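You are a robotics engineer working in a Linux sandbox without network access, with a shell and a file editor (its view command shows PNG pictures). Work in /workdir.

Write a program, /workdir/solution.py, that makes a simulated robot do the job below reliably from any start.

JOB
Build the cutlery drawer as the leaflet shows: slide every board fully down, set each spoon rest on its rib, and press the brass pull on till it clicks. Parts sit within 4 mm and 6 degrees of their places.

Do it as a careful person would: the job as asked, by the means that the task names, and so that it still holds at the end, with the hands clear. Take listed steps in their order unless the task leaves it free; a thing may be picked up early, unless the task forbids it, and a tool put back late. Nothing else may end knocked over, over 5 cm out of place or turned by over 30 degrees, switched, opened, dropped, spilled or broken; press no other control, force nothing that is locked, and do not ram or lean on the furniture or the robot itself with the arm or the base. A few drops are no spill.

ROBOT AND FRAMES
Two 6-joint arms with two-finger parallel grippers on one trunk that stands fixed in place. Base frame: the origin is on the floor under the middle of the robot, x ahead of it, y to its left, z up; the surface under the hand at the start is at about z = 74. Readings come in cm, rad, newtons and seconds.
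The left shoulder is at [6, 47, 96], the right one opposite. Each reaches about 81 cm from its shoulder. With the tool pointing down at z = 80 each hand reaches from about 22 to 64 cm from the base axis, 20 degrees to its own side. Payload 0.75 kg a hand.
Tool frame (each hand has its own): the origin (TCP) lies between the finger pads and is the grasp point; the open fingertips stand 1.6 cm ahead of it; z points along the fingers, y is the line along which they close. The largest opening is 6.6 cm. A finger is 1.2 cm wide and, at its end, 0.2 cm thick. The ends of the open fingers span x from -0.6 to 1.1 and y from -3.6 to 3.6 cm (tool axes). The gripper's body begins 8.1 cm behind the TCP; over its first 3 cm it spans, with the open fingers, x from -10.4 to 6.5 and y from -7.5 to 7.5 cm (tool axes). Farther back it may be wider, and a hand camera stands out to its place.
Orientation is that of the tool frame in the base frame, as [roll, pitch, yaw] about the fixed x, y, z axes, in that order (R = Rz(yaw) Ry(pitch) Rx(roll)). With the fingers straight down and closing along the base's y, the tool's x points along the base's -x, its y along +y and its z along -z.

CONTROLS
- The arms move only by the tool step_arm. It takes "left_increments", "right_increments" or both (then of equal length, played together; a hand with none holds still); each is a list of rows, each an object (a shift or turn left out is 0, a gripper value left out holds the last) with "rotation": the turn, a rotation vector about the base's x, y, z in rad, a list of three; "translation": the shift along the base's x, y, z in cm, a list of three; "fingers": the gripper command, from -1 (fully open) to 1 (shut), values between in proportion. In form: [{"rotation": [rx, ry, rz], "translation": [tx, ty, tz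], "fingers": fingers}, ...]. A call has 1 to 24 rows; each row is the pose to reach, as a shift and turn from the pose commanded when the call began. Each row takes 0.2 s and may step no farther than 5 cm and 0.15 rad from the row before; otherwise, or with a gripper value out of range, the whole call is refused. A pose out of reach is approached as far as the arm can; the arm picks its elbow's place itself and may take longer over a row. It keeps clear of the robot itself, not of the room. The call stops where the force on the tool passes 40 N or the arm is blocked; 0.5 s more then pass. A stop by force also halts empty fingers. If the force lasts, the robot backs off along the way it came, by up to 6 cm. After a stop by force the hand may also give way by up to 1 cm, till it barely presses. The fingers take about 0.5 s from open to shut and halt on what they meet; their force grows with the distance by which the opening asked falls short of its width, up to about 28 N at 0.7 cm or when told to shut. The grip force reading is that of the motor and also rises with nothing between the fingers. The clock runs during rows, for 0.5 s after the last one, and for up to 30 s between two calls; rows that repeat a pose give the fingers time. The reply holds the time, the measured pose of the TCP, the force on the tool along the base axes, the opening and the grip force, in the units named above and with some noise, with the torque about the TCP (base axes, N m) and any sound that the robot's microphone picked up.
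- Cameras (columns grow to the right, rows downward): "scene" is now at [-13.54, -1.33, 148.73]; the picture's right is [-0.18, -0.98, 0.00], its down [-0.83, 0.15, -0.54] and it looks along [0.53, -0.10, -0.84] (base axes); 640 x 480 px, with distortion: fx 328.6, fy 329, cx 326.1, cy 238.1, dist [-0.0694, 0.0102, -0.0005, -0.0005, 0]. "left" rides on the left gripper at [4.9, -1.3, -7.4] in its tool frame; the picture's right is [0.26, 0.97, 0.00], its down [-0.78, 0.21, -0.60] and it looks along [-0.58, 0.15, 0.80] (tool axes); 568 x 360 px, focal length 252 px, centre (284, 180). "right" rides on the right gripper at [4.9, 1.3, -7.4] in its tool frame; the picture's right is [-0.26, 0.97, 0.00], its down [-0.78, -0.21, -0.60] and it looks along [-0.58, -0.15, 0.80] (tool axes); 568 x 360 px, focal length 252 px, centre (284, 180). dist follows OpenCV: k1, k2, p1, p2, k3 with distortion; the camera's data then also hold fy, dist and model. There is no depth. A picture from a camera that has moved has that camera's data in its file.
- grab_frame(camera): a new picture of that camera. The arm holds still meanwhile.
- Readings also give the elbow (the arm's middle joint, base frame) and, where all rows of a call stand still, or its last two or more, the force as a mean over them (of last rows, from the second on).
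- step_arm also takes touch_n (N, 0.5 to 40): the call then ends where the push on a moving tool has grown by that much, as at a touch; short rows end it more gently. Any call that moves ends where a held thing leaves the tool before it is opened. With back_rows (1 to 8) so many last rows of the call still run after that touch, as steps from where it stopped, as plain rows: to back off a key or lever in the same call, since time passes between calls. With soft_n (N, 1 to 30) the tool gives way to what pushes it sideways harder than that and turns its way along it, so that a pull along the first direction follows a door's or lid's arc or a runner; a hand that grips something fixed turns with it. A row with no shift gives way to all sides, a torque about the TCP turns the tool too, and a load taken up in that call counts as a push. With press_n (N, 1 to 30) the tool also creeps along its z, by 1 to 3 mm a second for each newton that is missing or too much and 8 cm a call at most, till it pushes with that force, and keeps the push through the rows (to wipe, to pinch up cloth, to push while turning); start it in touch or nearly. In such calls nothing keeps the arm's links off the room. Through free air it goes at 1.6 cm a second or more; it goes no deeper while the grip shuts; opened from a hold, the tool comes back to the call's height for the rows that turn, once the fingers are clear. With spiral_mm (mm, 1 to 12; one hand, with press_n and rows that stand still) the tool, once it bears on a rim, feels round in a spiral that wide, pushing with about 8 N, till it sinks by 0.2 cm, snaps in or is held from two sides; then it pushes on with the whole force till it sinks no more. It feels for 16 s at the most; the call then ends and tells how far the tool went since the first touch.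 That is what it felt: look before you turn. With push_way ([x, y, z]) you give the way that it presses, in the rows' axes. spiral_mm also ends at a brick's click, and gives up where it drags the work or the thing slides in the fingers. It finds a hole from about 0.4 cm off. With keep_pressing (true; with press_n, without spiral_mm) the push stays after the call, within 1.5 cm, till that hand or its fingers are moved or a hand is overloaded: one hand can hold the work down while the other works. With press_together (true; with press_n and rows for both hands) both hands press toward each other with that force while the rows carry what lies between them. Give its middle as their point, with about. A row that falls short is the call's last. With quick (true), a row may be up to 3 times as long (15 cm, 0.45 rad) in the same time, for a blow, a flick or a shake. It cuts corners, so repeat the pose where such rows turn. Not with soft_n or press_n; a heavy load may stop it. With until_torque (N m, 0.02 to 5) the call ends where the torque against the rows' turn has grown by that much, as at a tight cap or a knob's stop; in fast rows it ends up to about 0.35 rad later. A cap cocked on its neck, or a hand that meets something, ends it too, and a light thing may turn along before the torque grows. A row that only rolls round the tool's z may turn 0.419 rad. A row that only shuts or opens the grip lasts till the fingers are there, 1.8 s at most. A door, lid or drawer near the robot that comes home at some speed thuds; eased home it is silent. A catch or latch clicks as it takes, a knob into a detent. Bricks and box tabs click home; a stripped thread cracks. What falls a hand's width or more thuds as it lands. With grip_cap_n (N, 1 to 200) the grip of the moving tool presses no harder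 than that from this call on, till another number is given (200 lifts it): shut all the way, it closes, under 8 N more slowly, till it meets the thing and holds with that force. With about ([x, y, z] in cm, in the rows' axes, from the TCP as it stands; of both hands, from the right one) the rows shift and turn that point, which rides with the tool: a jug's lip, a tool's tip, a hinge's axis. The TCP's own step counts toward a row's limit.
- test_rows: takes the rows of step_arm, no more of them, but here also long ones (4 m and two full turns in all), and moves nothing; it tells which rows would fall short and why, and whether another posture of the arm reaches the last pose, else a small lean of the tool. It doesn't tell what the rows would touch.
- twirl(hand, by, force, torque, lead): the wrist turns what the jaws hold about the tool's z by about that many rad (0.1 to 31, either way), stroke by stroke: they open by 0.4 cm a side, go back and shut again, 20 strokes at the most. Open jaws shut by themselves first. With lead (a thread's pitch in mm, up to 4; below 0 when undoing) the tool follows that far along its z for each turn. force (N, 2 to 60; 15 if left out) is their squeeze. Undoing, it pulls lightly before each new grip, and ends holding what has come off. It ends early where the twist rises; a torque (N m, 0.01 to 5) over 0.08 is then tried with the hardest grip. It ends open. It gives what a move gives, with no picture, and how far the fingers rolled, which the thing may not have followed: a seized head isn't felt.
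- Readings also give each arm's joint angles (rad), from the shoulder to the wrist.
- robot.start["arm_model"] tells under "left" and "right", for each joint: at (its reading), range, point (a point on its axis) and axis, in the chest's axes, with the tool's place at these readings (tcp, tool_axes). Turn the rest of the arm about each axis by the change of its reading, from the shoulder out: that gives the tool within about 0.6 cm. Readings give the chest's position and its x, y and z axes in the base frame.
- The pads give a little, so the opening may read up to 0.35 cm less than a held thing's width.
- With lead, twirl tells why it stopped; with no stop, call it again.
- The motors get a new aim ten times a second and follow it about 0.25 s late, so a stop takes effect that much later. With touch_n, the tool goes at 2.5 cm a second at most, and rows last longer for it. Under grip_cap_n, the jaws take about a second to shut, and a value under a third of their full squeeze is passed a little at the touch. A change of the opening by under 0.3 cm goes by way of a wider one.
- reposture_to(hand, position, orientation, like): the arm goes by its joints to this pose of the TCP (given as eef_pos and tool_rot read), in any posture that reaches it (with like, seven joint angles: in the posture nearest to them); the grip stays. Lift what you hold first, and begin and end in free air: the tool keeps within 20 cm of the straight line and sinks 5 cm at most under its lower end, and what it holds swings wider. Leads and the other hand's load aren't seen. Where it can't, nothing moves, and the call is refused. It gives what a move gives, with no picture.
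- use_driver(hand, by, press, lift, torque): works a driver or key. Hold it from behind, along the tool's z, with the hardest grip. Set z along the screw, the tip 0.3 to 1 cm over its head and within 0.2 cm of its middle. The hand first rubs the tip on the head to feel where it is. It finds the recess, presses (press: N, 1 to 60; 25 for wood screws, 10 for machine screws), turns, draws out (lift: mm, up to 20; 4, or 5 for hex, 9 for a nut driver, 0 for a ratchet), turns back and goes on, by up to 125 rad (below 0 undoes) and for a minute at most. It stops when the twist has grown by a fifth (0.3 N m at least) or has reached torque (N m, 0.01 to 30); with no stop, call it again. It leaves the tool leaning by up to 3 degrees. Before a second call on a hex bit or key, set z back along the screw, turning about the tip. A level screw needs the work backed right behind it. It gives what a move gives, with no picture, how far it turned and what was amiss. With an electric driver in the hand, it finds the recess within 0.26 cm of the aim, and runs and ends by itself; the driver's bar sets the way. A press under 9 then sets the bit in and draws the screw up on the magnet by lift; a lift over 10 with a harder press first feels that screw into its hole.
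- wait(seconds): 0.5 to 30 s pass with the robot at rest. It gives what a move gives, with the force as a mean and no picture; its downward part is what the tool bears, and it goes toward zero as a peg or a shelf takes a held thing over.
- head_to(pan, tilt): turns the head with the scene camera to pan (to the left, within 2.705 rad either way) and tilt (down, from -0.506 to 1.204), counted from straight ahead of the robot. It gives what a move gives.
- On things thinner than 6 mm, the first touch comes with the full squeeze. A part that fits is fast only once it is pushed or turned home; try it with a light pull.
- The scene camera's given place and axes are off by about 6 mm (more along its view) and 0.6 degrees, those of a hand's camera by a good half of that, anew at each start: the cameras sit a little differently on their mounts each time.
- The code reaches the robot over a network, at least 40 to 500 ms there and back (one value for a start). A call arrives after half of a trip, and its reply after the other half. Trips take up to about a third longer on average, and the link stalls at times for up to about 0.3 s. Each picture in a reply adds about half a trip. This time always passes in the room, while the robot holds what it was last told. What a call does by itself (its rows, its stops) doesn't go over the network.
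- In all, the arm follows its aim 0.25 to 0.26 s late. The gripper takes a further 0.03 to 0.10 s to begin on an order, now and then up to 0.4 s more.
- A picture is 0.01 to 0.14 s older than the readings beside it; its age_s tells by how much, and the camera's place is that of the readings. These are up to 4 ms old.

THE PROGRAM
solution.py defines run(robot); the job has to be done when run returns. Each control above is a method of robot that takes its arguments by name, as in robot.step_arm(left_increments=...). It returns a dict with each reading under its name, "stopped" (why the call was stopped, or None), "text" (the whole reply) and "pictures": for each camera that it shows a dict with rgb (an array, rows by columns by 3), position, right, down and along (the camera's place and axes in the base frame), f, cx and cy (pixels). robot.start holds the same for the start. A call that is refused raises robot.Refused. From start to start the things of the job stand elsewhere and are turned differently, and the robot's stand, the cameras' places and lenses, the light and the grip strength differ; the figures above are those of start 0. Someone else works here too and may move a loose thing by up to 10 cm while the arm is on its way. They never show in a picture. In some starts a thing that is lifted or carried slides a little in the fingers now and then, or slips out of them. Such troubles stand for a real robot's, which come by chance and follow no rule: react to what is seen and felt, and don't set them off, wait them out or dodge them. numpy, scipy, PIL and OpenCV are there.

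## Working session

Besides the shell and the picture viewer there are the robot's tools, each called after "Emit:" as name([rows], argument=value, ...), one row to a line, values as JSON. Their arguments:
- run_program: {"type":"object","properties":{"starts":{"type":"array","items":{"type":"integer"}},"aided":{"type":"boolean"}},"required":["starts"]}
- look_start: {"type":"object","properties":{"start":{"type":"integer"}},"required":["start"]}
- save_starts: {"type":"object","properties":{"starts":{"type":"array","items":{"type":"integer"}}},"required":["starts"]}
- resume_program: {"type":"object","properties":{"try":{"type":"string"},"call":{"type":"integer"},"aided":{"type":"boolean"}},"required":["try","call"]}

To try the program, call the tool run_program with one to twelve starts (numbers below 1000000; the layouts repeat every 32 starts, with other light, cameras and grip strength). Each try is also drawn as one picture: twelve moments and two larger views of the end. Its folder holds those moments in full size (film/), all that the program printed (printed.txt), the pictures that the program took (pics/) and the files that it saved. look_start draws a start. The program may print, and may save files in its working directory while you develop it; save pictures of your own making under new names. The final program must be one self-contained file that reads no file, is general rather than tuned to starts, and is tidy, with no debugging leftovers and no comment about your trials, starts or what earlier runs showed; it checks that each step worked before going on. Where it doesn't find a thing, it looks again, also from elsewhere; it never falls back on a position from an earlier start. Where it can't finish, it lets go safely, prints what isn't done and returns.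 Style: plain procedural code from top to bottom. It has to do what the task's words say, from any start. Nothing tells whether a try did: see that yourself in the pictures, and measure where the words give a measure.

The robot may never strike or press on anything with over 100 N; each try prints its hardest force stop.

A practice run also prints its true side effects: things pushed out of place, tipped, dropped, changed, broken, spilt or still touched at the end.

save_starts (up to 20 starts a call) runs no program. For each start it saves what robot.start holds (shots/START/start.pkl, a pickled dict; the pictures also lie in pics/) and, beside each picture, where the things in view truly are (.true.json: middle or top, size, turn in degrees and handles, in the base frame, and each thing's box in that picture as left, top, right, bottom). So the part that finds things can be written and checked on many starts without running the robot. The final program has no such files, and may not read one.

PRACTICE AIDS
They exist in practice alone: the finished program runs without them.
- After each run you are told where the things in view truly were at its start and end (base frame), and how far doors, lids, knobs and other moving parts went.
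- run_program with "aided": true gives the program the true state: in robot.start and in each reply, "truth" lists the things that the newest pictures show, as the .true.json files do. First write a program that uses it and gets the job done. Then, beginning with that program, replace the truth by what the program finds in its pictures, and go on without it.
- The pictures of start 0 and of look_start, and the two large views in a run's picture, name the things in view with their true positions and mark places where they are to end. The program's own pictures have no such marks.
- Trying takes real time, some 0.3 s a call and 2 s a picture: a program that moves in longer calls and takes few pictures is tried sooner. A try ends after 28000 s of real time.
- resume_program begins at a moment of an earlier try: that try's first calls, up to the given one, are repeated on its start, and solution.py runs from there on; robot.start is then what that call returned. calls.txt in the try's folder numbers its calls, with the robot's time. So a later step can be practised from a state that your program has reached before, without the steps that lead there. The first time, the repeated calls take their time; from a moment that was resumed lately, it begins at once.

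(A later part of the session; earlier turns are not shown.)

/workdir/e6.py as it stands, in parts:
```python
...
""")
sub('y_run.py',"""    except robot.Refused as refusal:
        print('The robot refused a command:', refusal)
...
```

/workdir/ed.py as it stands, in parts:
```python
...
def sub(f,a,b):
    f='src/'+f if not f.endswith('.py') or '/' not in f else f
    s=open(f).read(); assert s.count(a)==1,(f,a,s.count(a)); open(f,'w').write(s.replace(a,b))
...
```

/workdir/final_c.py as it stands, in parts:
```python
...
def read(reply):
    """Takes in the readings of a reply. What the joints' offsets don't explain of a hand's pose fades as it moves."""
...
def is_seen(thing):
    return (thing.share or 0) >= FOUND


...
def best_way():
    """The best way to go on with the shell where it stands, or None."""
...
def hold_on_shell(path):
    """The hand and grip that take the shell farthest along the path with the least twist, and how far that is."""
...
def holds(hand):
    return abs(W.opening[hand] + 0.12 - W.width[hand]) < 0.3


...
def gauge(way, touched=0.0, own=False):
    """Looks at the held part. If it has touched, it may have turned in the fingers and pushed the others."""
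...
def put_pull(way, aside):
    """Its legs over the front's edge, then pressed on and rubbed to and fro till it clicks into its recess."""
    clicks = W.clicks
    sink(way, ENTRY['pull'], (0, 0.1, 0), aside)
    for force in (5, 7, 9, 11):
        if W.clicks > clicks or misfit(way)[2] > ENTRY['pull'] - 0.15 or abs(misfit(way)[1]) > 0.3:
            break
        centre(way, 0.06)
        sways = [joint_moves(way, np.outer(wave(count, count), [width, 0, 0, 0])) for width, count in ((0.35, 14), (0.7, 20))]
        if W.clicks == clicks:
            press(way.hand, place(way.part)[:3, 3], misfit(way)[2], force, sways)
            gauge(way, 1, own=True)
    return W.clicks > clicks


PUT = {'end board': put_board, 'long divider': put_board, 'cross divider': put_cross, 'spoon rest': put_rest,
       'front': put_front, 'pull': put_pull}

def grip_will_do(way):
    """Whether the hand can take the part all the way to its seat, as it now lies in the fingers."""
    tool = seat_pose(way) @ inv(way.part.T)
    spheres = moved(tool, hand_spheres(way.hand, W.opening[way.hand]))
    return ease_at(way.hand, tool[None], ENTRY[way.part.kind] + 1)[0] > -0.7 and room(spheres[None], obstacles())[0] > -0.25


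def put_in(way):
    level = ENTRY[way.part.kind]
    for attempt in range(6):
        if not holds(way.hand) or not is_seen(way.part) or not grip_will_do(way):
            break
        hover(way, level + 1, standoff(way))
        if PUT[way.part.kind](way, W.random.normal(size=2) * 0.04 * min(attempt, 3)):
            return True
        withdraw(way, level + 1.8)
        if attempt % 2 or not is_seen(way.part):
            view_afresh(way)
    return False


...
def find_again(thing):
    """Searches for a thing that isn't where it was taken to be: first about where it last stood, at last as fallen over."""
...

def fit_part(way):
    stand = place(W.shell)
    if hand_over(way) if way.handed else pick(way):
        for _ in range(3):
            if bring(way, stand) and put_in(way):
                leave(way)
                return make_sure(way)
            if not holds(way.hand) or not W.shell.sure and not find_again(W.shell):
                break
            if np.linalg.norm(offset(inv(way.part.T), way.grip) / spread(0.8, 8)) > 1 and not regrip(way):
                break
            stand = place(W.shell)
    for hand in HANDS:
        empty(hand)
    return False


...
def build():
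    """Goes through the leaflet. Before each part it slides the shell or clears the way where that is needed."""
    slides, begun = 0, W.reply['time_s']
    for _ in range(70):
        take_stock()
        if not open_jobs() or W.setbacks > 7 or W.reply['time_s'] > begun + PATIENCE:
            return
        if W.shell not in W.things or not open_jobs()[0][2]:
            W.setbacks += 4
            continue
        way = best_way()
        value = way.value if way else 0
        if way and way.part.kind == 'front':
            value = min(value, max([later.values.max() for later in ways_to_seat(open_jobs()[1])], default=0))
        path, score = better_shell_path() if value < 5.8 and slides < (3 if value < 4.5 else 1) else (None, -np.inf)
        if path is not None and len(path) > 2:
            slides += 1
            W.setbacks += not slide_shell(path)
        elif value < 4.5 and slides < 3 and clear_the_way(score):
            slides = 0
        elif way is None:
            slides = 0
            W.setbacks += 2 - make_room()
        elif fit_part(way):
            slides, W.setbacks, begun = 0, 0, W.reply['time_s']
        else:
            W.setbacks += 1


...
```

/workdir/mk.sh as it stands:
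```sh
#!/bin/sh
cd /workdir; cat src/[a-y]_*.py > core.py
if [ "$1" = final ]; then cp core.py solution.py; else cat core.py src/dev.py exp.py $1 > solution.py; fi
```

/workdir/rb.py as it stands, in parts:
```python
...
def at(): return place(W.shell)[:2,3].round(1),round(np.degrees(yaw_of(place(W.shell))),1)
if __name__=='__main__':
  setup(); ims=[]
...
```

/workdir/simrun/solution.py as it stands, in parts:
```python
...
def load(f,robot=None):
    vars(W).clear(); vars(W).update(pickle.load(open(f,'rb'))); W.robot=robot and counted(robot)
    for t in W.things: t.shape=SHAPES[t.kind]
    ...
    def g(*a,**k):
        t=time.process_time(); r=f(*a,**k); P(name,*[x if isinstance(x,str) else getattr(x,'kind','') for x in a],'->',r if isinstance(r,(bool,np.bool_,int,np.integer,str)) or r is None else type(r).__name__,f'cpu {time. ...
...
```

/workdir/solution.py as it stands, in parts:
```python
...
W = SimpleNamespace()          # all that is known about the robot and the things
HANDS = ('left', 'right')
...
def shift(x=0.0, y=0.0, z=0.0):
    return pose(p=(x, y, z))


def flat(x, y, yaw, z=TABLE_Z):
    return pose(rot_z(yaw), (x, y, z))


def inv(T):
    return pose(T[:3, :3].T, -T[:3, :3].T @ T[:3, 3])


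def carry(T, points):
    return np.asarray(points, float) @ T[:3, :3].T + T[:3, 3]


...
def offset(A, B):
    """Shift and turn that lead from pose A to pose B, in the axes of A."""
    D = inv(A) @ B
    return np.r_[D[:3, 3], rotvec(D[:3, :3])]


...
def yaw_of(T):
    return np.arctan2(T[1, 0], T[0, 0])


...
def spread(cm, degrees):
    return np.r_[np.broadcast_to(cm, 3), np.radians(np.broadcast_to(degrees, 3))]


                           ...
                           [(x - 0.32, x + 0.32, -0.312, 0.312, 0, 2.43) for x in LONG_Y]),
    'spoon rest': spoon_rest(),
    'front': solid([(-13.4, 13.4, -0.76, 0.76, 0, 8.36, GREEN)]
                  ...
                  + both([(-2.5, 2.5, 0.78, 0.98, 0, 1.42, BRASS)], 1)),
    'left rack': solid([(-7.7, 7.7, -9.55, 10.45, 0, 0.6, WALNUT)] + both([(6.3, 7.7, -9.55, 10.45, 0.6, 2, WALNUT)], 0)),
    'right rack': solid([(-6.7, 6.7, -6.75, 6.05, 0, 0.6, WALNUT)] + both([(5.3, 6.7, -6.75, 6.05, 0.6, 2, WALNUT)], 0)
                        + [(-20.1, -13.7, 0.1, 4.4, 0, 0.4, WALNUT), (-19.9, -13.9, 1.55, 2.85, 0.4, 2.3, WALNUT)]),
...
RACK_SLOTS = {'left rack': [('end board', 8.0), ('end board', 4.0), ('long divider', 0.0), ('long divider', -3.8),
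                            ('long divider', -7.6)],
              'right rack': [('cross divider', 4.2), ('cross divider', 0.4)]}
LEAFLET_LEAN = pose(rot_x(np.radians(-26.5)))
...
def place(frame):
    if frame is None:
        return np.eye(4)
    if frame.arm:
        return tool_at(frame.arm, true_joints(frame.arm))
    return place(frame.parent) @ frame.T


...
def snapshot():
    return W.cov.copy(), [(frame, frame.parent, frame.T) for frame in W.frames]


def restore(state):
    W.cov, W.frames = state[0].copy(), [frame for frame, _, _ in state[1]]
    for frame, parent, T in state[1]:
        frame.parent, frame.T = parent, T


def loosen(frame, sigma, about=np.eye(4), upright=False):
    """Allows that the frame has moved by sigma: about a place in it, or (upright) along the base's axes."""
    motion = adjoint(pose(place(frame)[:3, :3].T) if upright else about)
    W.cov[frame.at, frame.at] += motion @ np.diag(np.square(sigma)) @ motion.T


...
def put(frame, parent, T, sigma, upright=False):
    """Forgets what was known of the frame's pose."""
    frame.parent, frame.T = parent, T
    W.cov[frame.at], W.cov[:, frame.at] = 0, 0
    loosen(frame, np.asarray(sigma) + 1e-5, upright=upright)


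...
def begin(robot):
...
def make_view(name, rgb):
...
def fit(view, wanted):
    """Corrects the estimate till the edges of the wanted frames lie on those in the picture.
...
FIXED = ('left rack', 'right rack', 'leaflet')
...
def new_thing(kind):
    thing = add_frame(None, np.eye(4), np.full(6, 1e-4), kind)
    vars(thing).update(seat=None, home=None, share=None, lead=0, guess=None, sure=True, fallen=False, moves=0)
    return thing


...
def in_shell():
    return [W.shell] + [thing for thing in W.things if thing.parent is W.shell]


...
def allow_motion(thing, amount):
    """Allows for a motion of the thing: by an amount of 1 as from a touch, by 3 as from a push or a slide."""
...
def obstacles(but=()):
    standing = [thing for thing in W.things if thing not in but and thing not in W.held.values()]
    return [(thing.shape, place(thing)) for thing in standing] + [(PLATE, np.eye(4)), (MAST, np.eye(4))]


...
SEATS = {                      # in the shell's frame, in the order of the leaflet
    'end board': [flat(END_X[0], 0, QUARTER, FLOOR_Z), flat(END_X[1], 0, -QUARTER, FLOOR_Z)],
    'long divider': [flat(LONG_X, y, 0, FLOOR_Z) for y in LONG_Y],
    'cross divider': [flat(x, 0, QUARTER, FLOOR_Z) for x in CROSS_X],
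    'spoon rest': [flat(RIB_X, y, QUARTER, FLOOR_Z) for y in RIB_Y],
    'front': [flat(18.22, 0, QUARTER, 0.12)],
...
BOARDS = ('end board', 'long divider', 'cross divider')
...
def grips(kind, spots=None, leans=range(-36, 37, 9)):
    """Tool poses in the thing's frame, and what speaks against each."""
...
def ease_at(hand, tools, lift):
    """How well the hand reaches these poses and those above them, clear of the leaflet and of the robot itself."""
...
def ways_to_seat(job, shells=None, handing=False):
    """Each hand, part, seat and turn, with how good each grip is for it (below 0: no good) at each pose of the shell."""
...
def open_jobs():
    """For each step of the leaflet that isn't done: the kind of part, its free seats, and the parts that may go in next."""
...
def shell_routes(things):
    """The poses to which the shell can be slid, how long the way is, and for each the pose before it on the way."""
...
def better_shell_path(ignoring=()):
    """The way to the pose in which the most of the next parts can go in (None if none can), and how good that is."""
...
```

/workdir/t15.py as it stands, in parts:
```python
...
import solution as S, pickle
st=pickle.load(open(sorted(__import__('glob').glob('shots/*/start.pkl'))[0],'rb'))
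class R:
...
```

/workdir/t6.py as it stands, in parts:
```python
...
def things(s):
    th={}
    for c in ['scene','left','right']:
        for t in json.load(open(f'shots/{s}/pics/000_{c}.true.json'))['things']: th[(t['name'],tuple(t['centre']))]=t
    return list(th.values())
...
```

View /workdir/v/a.png

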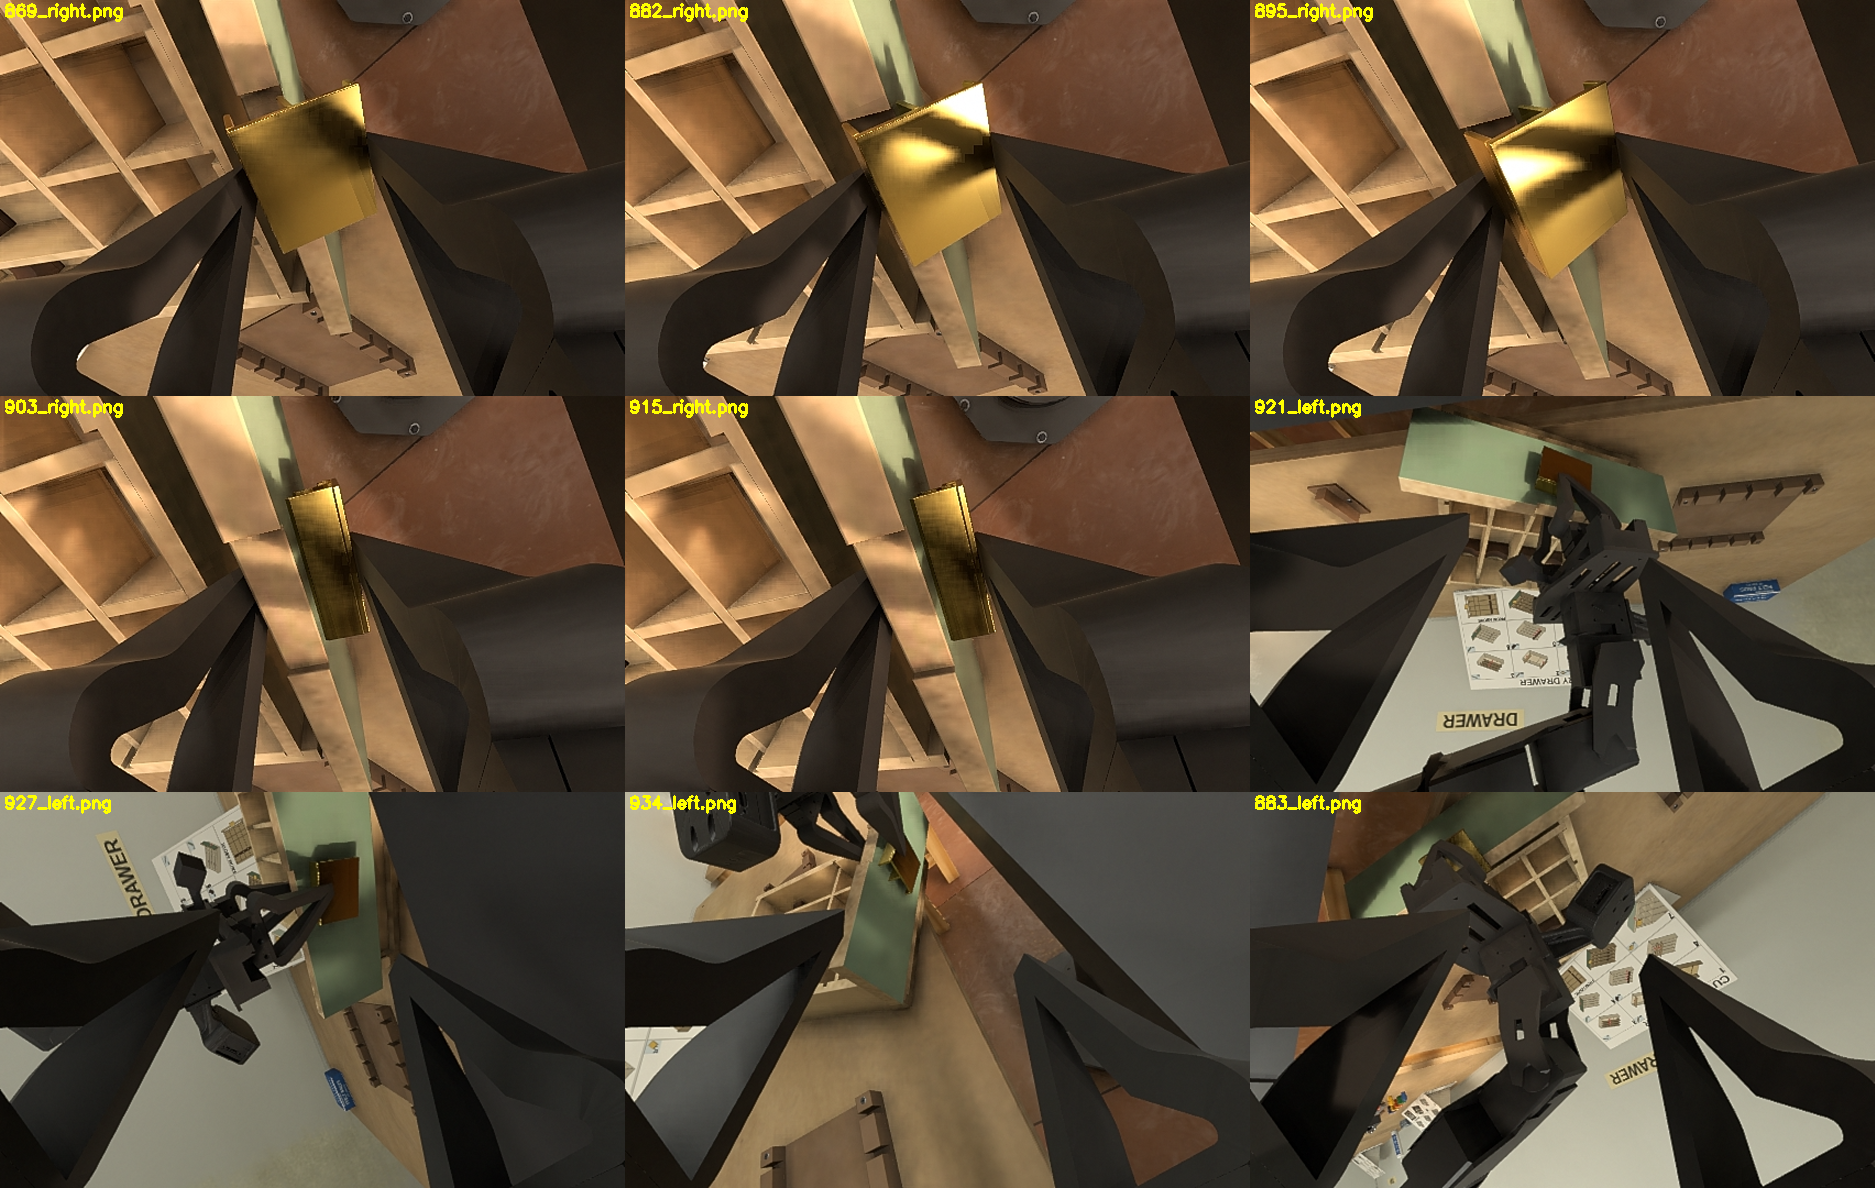

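```bash
cd /workdir; grep -n "RACK_SLOTS =" -A3 solution.py; grep -n "LEAFLET_LEAN =\|^PLATE\|^MAST" -A1 solution.py; sed -n '/^def begin/,/^def /p;/^def read/,/^def /p;/^def put(/,/^def /p;/^def joints_for/,/^def /p;/^def lose/,/^def /p;/^def find(/,/^def /p;/^def table_edge/,/^def /p' solution.py
cat > t16.py <<'E'
from solution import *
import solution as S, pickle, time, sys, glob
st=pickle.load(open(sorted(glob.glob('shots/*/start.pkl'))[0],'rb'))
class R:
    start=st
    Refused=Exception
begin(R)
np.set_printoptions(precision=2,suppress=True,linewidth=200)
def mk(kind,T,parent=None,seat=None):
    t=new_thing(kind); put(t,parent,T,np.zeros(6)+1e-3); t.seat=seat; t.home=T
    if t not in W.things: W.things.append(t)
    return t
r=np.radians
W.missing=[]; W.table_edge=21.5
W.shell=mk('shell',flat(33.9,-6.4,r(-85),74))
mk('left rack',flat(39.5,36.5-RACK_SLOTS['left rack'][0][1] if RACK_SLOTS['left rack'][0][1]>0 else 20.9-RACK_SLOTS['left rack'][0][1],0,74))
mk('right rack',flat(42.5,-30-max(y for _,y in RACK_SLOTS['right rack']),0,74))
L=flat(0,0,r(-95),74)@LEAFLET_LEAN; m=carry(L,(0,0,14.85)); L=shift(67.9-m[0],2.1-m[1])@L; mk('leaflet',L); print('leaflet',L[:3,3],m)
for k in BOARDS:
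    for i,T in enumerate(SEATS[k]): mk(k,T,W.shell,i)
for i,T in enumerate(SEATS['spoon rest']):
    p=(place(W.shell)@T)[:3,3]; print(i,p)
    if p[0]<39: mk('spoon rest',T,W.shell,i)
rest=mk('spoon rest',flat(47,-50,r(-29),74))
mk('front',flat(42.5,-38.5,0,74.6)); mk('pull',flat(33.4,-56.8,r(-104),74))
if __name__=='__main__':
    print([ (t.kind,place(t)[:3,3]) for t in W.things if t.kind in FIXED])
    for w in ways_to_seat(open_jobs()[0],handing=True): print(w.hand,w.seat,w.values)
    poses,_=grips('spoon rest'); g=place(W.shell)@SEATS['spoon rest'][open_jobs()[0][1][0]]
    for h in HANDS: print(h,ease_at(h,g@poses,5.8)[[3,4,5,12,13,14,21,22,23,30,31,32]])
    t=time.time(); p,s=better_shell_path(); print(None if p is None else (len(p),p[-1][:3,3],np.degrees(yaw_of(p[-1]))),s,time.time()-t)
    P,l,b=shell_routes(obstacles(but=in_shell())[:-2]); P=P[np.isfinite(l)]; print(len(P),P[:,:2,3].min(0),P[:,:2,3].max(0),np.unique([round(np.degrees(yaw_of(T))) for T in P]))
    for h in HANDS:
        e=ease_at(h,P[:,None]@(SEATS['spoon rest'][open_jobs()[0][1][0]]@poses[[3,4,5,12,13,14,21,22,23,30,31,32]]),5.8); print(h,e.max(0))
E
python t16.py
```

```text
330:RACK_SLOTS = {'left rack': [('end board', 8.0), ('end board', 4.0), ('long divider', 0.0), ('long divider', -3.8),
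331-                            ('long divider', -7.6)],
332-              'right rack': [('cross divider', 4.2), ('cross divider', 0.4)]}
333-LEAFLET_LEAN = pose(rot_x(np.radians(-26.5)))
333:LEAFLET_LEAN = pose(rot_x(np.radians(-26.5)))
334-
--
479:PLATE = solid([(-40, 18.0, -65, 65, 0, 83.5, ROBOT)])          # what the arms stand on
480:MAST = solid([(-35, -8, -10, 10, 83.5, 170, ROBOT)])
481-LIMB = solid([(-3.4, 3.4, -3.4, 3.4, -3, 33, ROBOT)])
def joints_for(hand, T):
    """Joint angles for one or many tool poses, and about by how many cm each is within the arm's reach."""
    s = MIRROR[hand]
    wrist = T[..., :3, 3] - T[..., :3, 2] * WRIST_TO_TCP - shoulder(hand)
    far, out = np.linalg.norm(wrist, axis=-1), np.hypot(wrist[..., 0], wrist[..., 1])
    waist = np.arctan2(wrist[..., 1], wrist[..., 0])
    bend = np.arccos(np.clip((far ** 2 - UPPER_ARM ** 2 - FOREARM ** 2) / (2 * UPPER_ARM * FOREARM), -1, 1))
    lean = np.arctan2(out, wrist[..., 2]) - np.arctan2(FOREARM * np.sin(bend), UPPER_ARM + FOREARM * np.cos(bend))
    cw, sw, cp, sp = [f(angle)[..., None] for angle in (waist, lean + bend) for f in (np.cos, np.sin)]
    outward, sideways = cw * T[..., 0, :3] + sw * T[..., 1, :3], cw * T[..., 1, :3] - sw * T[..., 0, :3]
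    across, ahead = cp * outward - sp * T[..., 2, :3], sp * outward + cp * T[..., 2, :3]
    q = np.stack([s * waist, lean - ELBOW_KINK, bend + ELBOW_KINK, s * np.arctan2(sideways[..., 2], across[..., 2]),
                  np.arccos(np.clip(ahead[..., 2], -1, 1)), s * np.arctan2(ahead[..., 1], -ahead[..., 0])], -1)
    spare = 20 * np.minimum(q - JOINT_LOW, JOINT_HIGH - q).min(-1)
    return q, np.minimum(np.minimum(LONGEST - far, out - 12), spare)


def joints_near(hand, T, q):
def put(frame, parent, T, sigma, upright=False):
    """Forgets what was known of the frame's pose."""
    frame.parent, frame.T = parent, T
    W.cov[frame.at], W.cov[:, frame.at] = 0, 0
    loosen(frame, np.asarray(sigma) + 1e-5, upright=upright)


def attach(frame, parent):
def read(reply):
    """Takes in the readings of a reply. What the joints' offsets don't explain of a hand's pose fades as it moves."""
    W.reply = reply
    W.clicks += any(sound in str(reply.get('heard')) for sound in ('snap', 'click'))
    for hand in HANDS:
        roll, pitch, yaw = reply[hand + '_tool_rot']
        T = pose(rot_z(yaw) @ rot_y(pitch) @ rot_x(roll), reply[hand + '_eef_pos'])
        q = joints_near(hand, T, np.delete(reply[hand + '_joint angles'], 2))
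        moved = np.linalg.norm(q - W.q.get(hand, q))
        fade(W.hand[hand], np.eye(4), np.exp(-moved / 0.5 - min(moved, 0.02)), SLACK)
        W.q[hand], W.opening[hand] = q, max(reply[hand + '_gripper_width'], 0.0)


def camera_pose(picture):
def begin(robot):
    start = robot.start
    vars(W).clear()
    vars(W).update(robot=robot, cov=np.zeros((0, 0)), frames=[], things=[], missing=[], q={}, opening={}, arm={}, hand={},
                   camera={}, lens={}, held={}, width={}, clicks=0, setbacks=0, aim={}, friction={}, friction_cov={},
                   failed={hand: [] for hand in HANDS}, mismatches=dict.fromkeys(start['pictures'], 0),
                   random=np.random.default_rng(0))
    for hand in HANDS:
        W.arm[hand] = add_frame(None, np.zeros(6), JOINT_OFFSETS)
        W.arm[hand].arm = hand
        W.hand[hand] = add_frame(W.arm[hand], np.eye(4), SLACK)
        W.held[hand], W.friction[hand] = None, np.stack([np.zeros(6), DEAD_BAND], 1)
        W.friction_cov[hand] = np.array([np.diag([0.01, 0.35 * band]) ** 2 for band in DEAD_BAND])
    read(start)
    for hand in HANDS:
        W.aim[hand] = tool_at(hand, W.q[hand])
        mount = inv(W.aim[hand]) @ camera_pose(start['pictures'][hand])
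        W.camera[hand] = add_frame(W.hand[hand], mount, spread(0.25, 0.3))
    W.camera['scene'] = add_frame(None, camera_pose(start['pictures']['scene']), SCENE_MOUNT)
    for name, picture in start['pictures'].items():
        K = np.array([[picture['f'], 0, picture['cx'] - 0.5], [0, picture.get('fy', picture['f']), picture['cy'] - 0.5],
                      [0, 0, 1.0]])
        W.lens[name] = SimpleNamespace(K=K, size=picture['rgb'].shape[1::-1], dist=picture.get('dist'), tone=None)


JOINT_OFFSETS = np.array([24, 22, 28, 50, 45, 45]) / 1000
SLACK, SCENE_MOUNT = spread(0.14, 0.4), spread((0.6, 0.6, 1.0), 0.6)


# ------------------------------------------------------------------ seeing

PLATE = solid([(-40, 18.0, -65, 65, 0, 83.5, ROBOT)])          # what the arms stand on
MAST = solid([(-35, -8, -10, 10, 83.5, 170, ROBOT)])
LIMB = solid([(-3.4, 3.4, -3.4, 3.4, -3, 33, ROBOT)])


def along(start, end):
def lose(thing):
    W.things = [other for other in W.things if thing not in (other, other.parent)]
    if thing not in W.missing:
        W.missing.append(thing)


def suppose(thing, view, T, play):
def find(thing, view, turns, area, play, least, hints=()):
    """Searches the picture for the thing, together with the parts that stand in it. Tells whether it is there.

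    Its lead tells by how much it suits the picture better than when turned otherwise; hinted poses carry it on."""
    parts = [child for child in W.frames if child.parent is thing and child not in W.missing]
    things, missing, start = list(W.things), list(W.missing), snapshot()
    lose(thing)
    shapes, others = [(thing.shape, np.eye(4))] + [(part.shape, part.T) for part in parts], [
        (other.shape, place(other)) for other in movables()]
    likely = likely_poses(view, shapes, turns, area, 10 if thing.kind == 'pull' or thing.fallen else 6)
    W.things, results = W.things + [thing] + parts, []

    def try_pose(score, T):
        restore(start)
        view.T = place(W.camera[view.name])
        suppose(thing, view, T, play)
        wanted = parts + [thing] * (thing.kind not in FIXED)
        share, T = min(fit(view, wanted)[1] if wanted else score, 1.1), place(thing)
        score, hinted = score or share - 0.12, any(turned_apart(thing.kind, T, hint) < 0.25 for hint in hints)
        if share > 0 and is_plausible(view, thing, others):
            rank = (share + score) / 2 + hinted * thing.lead + (0.15 * np.log(view.found + 1) if wanted else 0)
            results.append(SimpleNamespace(score=score, value=(share + score) / 2, rank=rank, T=T, state=snapshot()))

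    for candidate in [(score, T) for score, T in likely if score > max(likely[0][0] - 0.13, 0.45)] + [(0, T) for T in hints]:
        try_pose(*candidate)
    for best in sorted(results, key=lambda result: result.rank)[-1:] * (thing.kind not in FIXED):
        for axis in np.eye(3)[2 * (best.T[2, 2] > 0.8):]:
            try_pose(best.score, best.T @ shift(*thing.shape.middle) @ pose(rot(np.pi * axis)) @ shift(*-thing.shape.middle))
    best = max(results, key=lambda result: result.rank, default=None)
    thing.share = best.value if best else 0
    if thing.share <= least:
        restore(start)
        W.things, W.missing = things, missing
        thing.guess = likely[0][1] if likely and thing.guess is None else thing.guess
        return False
    restore(best.state)
    thing.lead = min([0.12] + [best.rank - other.rank for other in results if turned_apart(thing.kind, best.T, other.T) > 0.25])
    W.missing.remove(thing)
    return True


def resting(kind, fallen):
def table_edge(view):
    """From how far ahead the table is seen."""
    grid = pixel_grid(18, -45, 45, 45, 0.5)
    u, v = project(view, np.dstack([grid, np.full(grid.shape[:2], TABLE_Z)]))[0].astype(np.float32).transpose(2, 0, 1)
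    table = cv2.remap(view.like[..., TABLE], u, v, cv2.INTER_LINEAR).mean(0)
    return grid[0, np.argmax(table > 0.6 * table.max()), 0]


# ------------------------------------------------------------------ room to move
# Hands, arms and loads are sets of spheres (x, y, z, radius); the things are boxes.

def hand_spheres(hand, opening):
leaflet [61.3   2.68 74.  ] [ 6.6  -0.58 87.29]
0 [24.94  2.25 74.9 ]
1 [30.37  2.73 74.9 ]
2 [35.8  3.2 74.9]
3 [41.22  3.68 74.9 ]
[('left rack', array([39.5, 28.5, 74. ])), ('right rack', array([ 42.5, -34.2,  74. ])), ('leaflet', array([61.3 ,  2.68, 74.  ]))]
right 3 [[-1. -1. -1. -1. -1. -1.]]
right 3 [[-1. -1. -1. -1. -1. -1.]]
left [5.45 3.94 2.17 5.45 3.94 2.17 5.59 3.89 2.12 5.59 3.89 2.12]
right [-0.51 -3.71 -3.91 -0.51 -3.71 -3.91 -0.39 -3.58 -3.95 -0.39 -3.58 -3.95]
(2, array([32.9, -7.4, 74. ]), np.float64(-85.0)) 17.426040566440122 0.348574161529541
701 [31.9 -9.4] [46.9 -0.4] [-130 -125 -120 -115 -110 -105 -100  -95  -90  -85  -80  -75  -70  -65  -60]
left [8.7  7.62 6.42 8.7  7.62 6.42 8.86 7.77 6.56 8.86 7.77 6.56]
right [ 3.11  1.11 -3.79  3.11  1.11 -3.79  3.07  1.06 -3.66  3.07  1.06 -3.66]
```

```bash
cd /workdir; sed -n '/^def loosen/,/^def /p;/^def fit(/,/^def /p' solution.py
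cat > t17.py <<'E'
from solution import *
import pickle, sys, glob, json
from PIL import Image
st=pickle.load(open(sorted(glob.glob('shots/*/start.pkl'))[0],'rb'))
class R:
    start=st
    Refused=Exception
np.set_printoptions(precision=2,suppress=True,linewidth=200)
def go(run,nums=None):
    d=f'runs/047_start{run}/pics/'
    fs=sorted(glob.glob(d+'*.png'),key=lambda f:int(f.split('/')[-1].split('_')[0]))
    if nums: fs=[f for f in fs if int(f.split('/')[-1].split('_')[0]) in nums]
    else:
        sc=[i for i,f in enumerate(fs) if 'scene' in f]; fs=fs[sc[-2]+1:sc[-1]]
        h=fs[0].split('_')[-1]; fs=[f for f in fs if f.endswith(h)][2:-1]
    hand=fs[0].split('_')[-1][:-4]
    begin(R); j=json.load(open(fs[0][:-3]+'json'))
    W.lens[hand].K=np.array([[j['f'],0,j['cx']-.5],[0,j['f'],j['cy']-.5],[0,0,1.]])
    W.opening[hand]=3.88; W.shell=None
    p=new_thing('pull'); W.things=[p]; W.held[hand]=p
    im=lambda f: np.array(Image.open(f).convert('RGB'))
    s0=snapshot(); res=[]
    v=make_view(hand,im(fs[0]))
    for g in grips('pull')[0][[1,3,4,5,7,10,12,13,14,16]]:
        restore(s0); put(p,W.hand[hand],inv(g),np.zeros(6)); loosen(p,spread((.3,.15,.2),(.8,6,.8)),g)
        sh=fit(v,[p])[0][0] or 0; res.append((sh,snapshot(),g))
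    sh,s,g=max(res,key=lambda r:r[0]); restore(s); out=f'{run} {hand} first {sh:.2f} roll {np.degrees(offset(inv(p.T),g)[3]):.1f}'
    for k,f in enumerate(fs[1:]):
        allow_motion(p,1)
        if k: loosen(p,spread(0,(5,0,0)),shift(0,-2.98,1.6))
        sh=fit(make_view(hand,im(f)),[p])[0][0] or 0
        out+=f' | {f.split("/")[-1][:-4]} sh {sh:.2f} roll {np.degrees(np.arcsin(p.T[1,2])):.1f}'
    print(out,flush=True)
r=int(sys.argv[1]); go(r,[858,869,882,895] if r==8208 else None)
E
for r in 8208 8209 8210 8211 8212 8213 8214 8216 8217 8218 8219; do OMP_NUM_THREADS=1 timeout 50 python t17.py $r 2>&1 | tail -2 & done; wait; grep -h "" runs/046_start576/printed.txt | tail -25 | cut -c1-220
```

```text
def loosen(frame, sigma, about=np.eye(4), upright=False):
    """Allows that the frame has moved by sigma: about a place in it, or (upright) along the base's axes."""
    motion = adjoint(pose(place(frame)[:3, :3].T) if upright else about)
    W.cov[frame.at, frame.at] += motion @ np.diag(np.square(sigma)) @ motion.T


def fade(frame, home, kept, sigma):
def fit(view, wanted):
    """Corrects the estimate till the edges of the wanted frames lie on those in the picture.

    Returns for each of them the share of its edges that was found (None if too little of it is in view),
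    and a mean of these."""
    root = np.linalg.cholesky((W.cov + W.cov.T) / 2 + 1e-11 * np.eye(len(W.cov)))
    moved, reach = np.zeros(len(root)), None
    for stage in ('coarse', 'medium', 'fine', 'last'):
        view.T, scene = place(W.camera[view.name]), bodies()
        S = edge_samples(view, scene, wanted, 4.0 if stage in ('fine', 'last') or len(wanted) < 2 else 7.0)
        if len(S.uv) < 6:
            return [None] * len(wanted), 0
        J = sample_jacobian(view, scene, S) @ root
        if stage == 'last':
            break
        values, vectors = np.linalg.eigh(J.T @ J)
        basis = vectors[:, -int(np.clip((values > 0.05).sum(), 1, 18)):]
        if reach is None:
            reach = int(np.clip(3 * np.percentile(np.linalg.norm(J, axis=1), 90) + 2, 3, 60))
            tries = 1 if reach < 5 else 40 if reach < 12 else 150 if reach < 35 else 300
        else:
            reach, tries = min(reach, 8 if stage == 'medium' else 4), 1
        widths = [w for w in (17, 12, 8, 5, 3, 2, 1.3) if w <= max(reach / 2.5, 2)]
        step = align((J @ basis).astype(np.float32), basis.T @ moved, edge_profiles(view, S, reach), widths, tries)
        step = basis @ (step + basis.T @ moved) - moved
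        correct(root @ step)
        moved += step
    profiles = edge_profiles(view, S, 3)
    score, aim = (table[:, 6] for table in attraction(*profiles, 1.3))
    weights = sample_weights(view, S, score * score.clip(0, 0.4) / 0.4)
    narrowed = np.linalg.inv(J.T @ (J * weights[:, None]) + np.eye(len(root)))
    step = narrowed @ (J.T @ (weights * aim) - moved)
    correct(root @ step)
    W.cov, view.T = root @ narrowed @ root.T, place(W.camera[view.name])
    score = attraction(*profiles, 1.3 if view.name == 'scene' else 2.2)[0][:, 6]
    expected = np.where(np.abs(S.sign) > 0.25, 1.0, np.where(S.sign == 0, 0.4, 0.3))
    owned = np.array([np.isin(S.body, [n for n, body in enumerate(scene) if body[0] is frame]) for frame in wanted])
    found, due, view.found = owned @ score, owned @ expected + 1e-6, score.sum()
    return [a / b if b > 4 else None for a, b in zip(found, due)], np.average(found / due, weights=np.sqrt(due))


# ------------------------------------------------------------------ following the things

FOUND, CLEAR = 0.52, 0.68      # share of its edges from which a thing counts as seen, and as seen well
FAINT = 0.36                   # share of its edges that may be found where it is not
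FIXED = ('left rack', 'right rack', 'leaflet')
RESTING = spread((1, 1, 0.02), (0.1, 0.1, 5))


def new_thing(kind):
8216 right first 0.91 roll 0.3 | 834_right sh 0.91 roll 0.3 | 842_right sh 0.95 roll 0.0
8213 right first 0.93 roll 0.4 | 841_right sh 0.93 roll 0.3 | 849_right sh 0.84 roll 0.2
8210 right first 0.97 roll 0.2 | 788_right sh 0.97 roll -0.1 | 798_right sh 0.87 roll 1.3
8208 right first 0.58 roll 0.1 | 869_right sh 0.57 roll 0.1 | 882_right sh 0.48 roll 6.0 | 895_right sh 0.42 roll 7.4
8211 right first 0.89 roll -0.8 | 824_right sh 0.86 roll -1.1 | 836_right sh 0.90 roll -1.8
8219 right first 1.00 roll -0.6 | 873_right sh 1.01 roll -0.8 | 882_right sh 0.77 roll -1.3
8217 right first 0.86 roll 0.1 | 984_right sh 0.86 roll 0.2 | 998_right sh 0.84 roll 0.7
8212 right first 0.99 roll 0.4 | 755_right sh 0.92 roll 0.3 | 769_right sh 0.84 roll -0.9
8209 right first 0.85 roll 0.6 | 892_right sh 0.96 roll 0.7 | 906_right sh 0.84 roll 1.7
8218 right first 0.94 roll 0.1 | 1049_right sh 0.89 roll 0.3 | 1059_right sh 0.90 roll 0.9
8214 right first 0.88 roll -0.0 | 916_right sh 0.87 roll -0.0 | 924_right sh 0.87 roll -0.2
```

```bash
cd /workdir; python - <<'E'
from ed import *
sub('y_run.py',"if path is not None and len(path) > 2:","if path is not None and len(path) > (2 if way else 1):")
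sub('y_run.py',"            if not holds(way.hand) or not W.shell.sure and not find_again(W.shell):","            if way.strained or not holds(way.hand) or not W.shell.sure and not find_again(W.shell):")
sub('y_run.py',"def fit_part(way):\n    stand = place(W.shell)\n","def fit_part(way):\n    stand, way.strained = place(W.shell), False\n")
sub('i_seat.py','''rubbed to and fro till it clicks into its recess."""''','''rubbed to and fro till it clicks into its recess.

    Where a leg stands on that edge, pressing rolls the pull about its lip; then it has to be picked up anew."""''')
sub('i_seat.py',"""force, sways)
            gauge(way, 1, own=True)
""","""force, sways)
            way.strained = W.clicks == clicks
            loosen(way.part, spread(0, (5 * way.strained, 0, 0)), shift(0, -2.98, 1.6))
            gauge(way, 1, own=True)
            if abs(way.part.T[1, 2]) > 0.06 or not is_seen(way.part):
                break
""")
sub('i_seat.py',"        if not holds(way.hand) or not is_seen(way.part) or not grip_will_do(way):","        if way.strained or not holds(way.hand) or not is_seen(way.part) or not grip_will_do(way):")
s=open('src/y_run.py').read(); open('src/y_run.py','w').write(s.lstrip('\n'))
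E
./mk.sh final; cp solution.py final_d.py; diff final_c.py final_d.py; awk 'length>130' solution.py; cat > t18.py <<'E'
from t16 import *
p,s=better_shell_path(); print(best_way(), len(p)); h=hold_on_shell(p); print(h and (h[0],h[2]))
W.shell.T=p[-1]; w=best_way(); print(w and (w.hand,w.value))
c=W.cov.copy(); loosen(rest,spread(0,(5*False,0,0)),shift(0,-2.98,1.6)); print(np.abs(W.cov-c).max()); loosen(rest,spread(0,(5*True,0,0)),shift(0,-2.98,1.6)); print(np.abs(W.cov-c).max())
E
python t18.py
```

```text
476a477,478
> 
> 
2225c2227,2229
<     """Its legs over the front's edge, then pressed on and rubbed to and fro till it clicks into its recess."""
---
>     """Its legs over the front's edge, then pressed on and rubbed to and fro till it clicks into its recess.
> 
>     Where a leg stands on that edge, pressing rolls the pull about its lip; then it has to be picked up anew."""
2234a2239,2240
>             way.strained = W.clicks == clicks
>             loosen(way.part, spread(0, (5 * way.strained, 0, 0)), shift(0, -2.98, 1.6))
2235a2242,2243
>             if abs(way.part.T[1, 2]) > 0.06 or not is_seen(way.part):
>                 break
2253c2261
<         if not holds(way.hand) or not is_seen(way.part) or not grip_will_do(way):
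---
>         if way.strained or not holds(way.hand) or not is_seen(way.part) or not grip_will_do(way):
2512,2513d2519
< 
< 
2571c2577
<     stand = place(W.shell)
---
>     stand, way.strained = place(W.shell), False
2577c2583
<             if not holds(way.hand) or not W.shell.sure and not find_again(W.shell):
---
>             if way.strained or not holds(way.hand) or not W.shell.sure and not find_again(W.shell):
2655c2661
<         if path is not None and len(path) > 2:
---
>         if path is not None and len(path) > (2 if way else 1):
leaflet [61.3   2.68 74.  ] [ 6.6  -0.58 87.29]
0 [24.94  2.25 74.9 ]
1 [30.37  2.73 74.9 ]
2 [35.8  3.2 74.9]
3 [41.22  3.68 74.9 ]
None 2
('right', np.int64(1))
('right', np.float64(4.4417049663643065))
0.0
0.06762811336684717
```

```bash
cd /workdir; python - <<'E'
import re
s=open('solution.py').read()
t=re.sub(r'\n{4,}','\n\n\n',s)
open('solution.py','w').write(t)
print(set(len(m) for m in re.findall(r'(\n+)# ------',t)))
E
cp solution.py final_d.py; diff final_c.py final_d.py | grep -c '^[<>]'; python -c "import solution"
```

```text
{1, 3}
18
```

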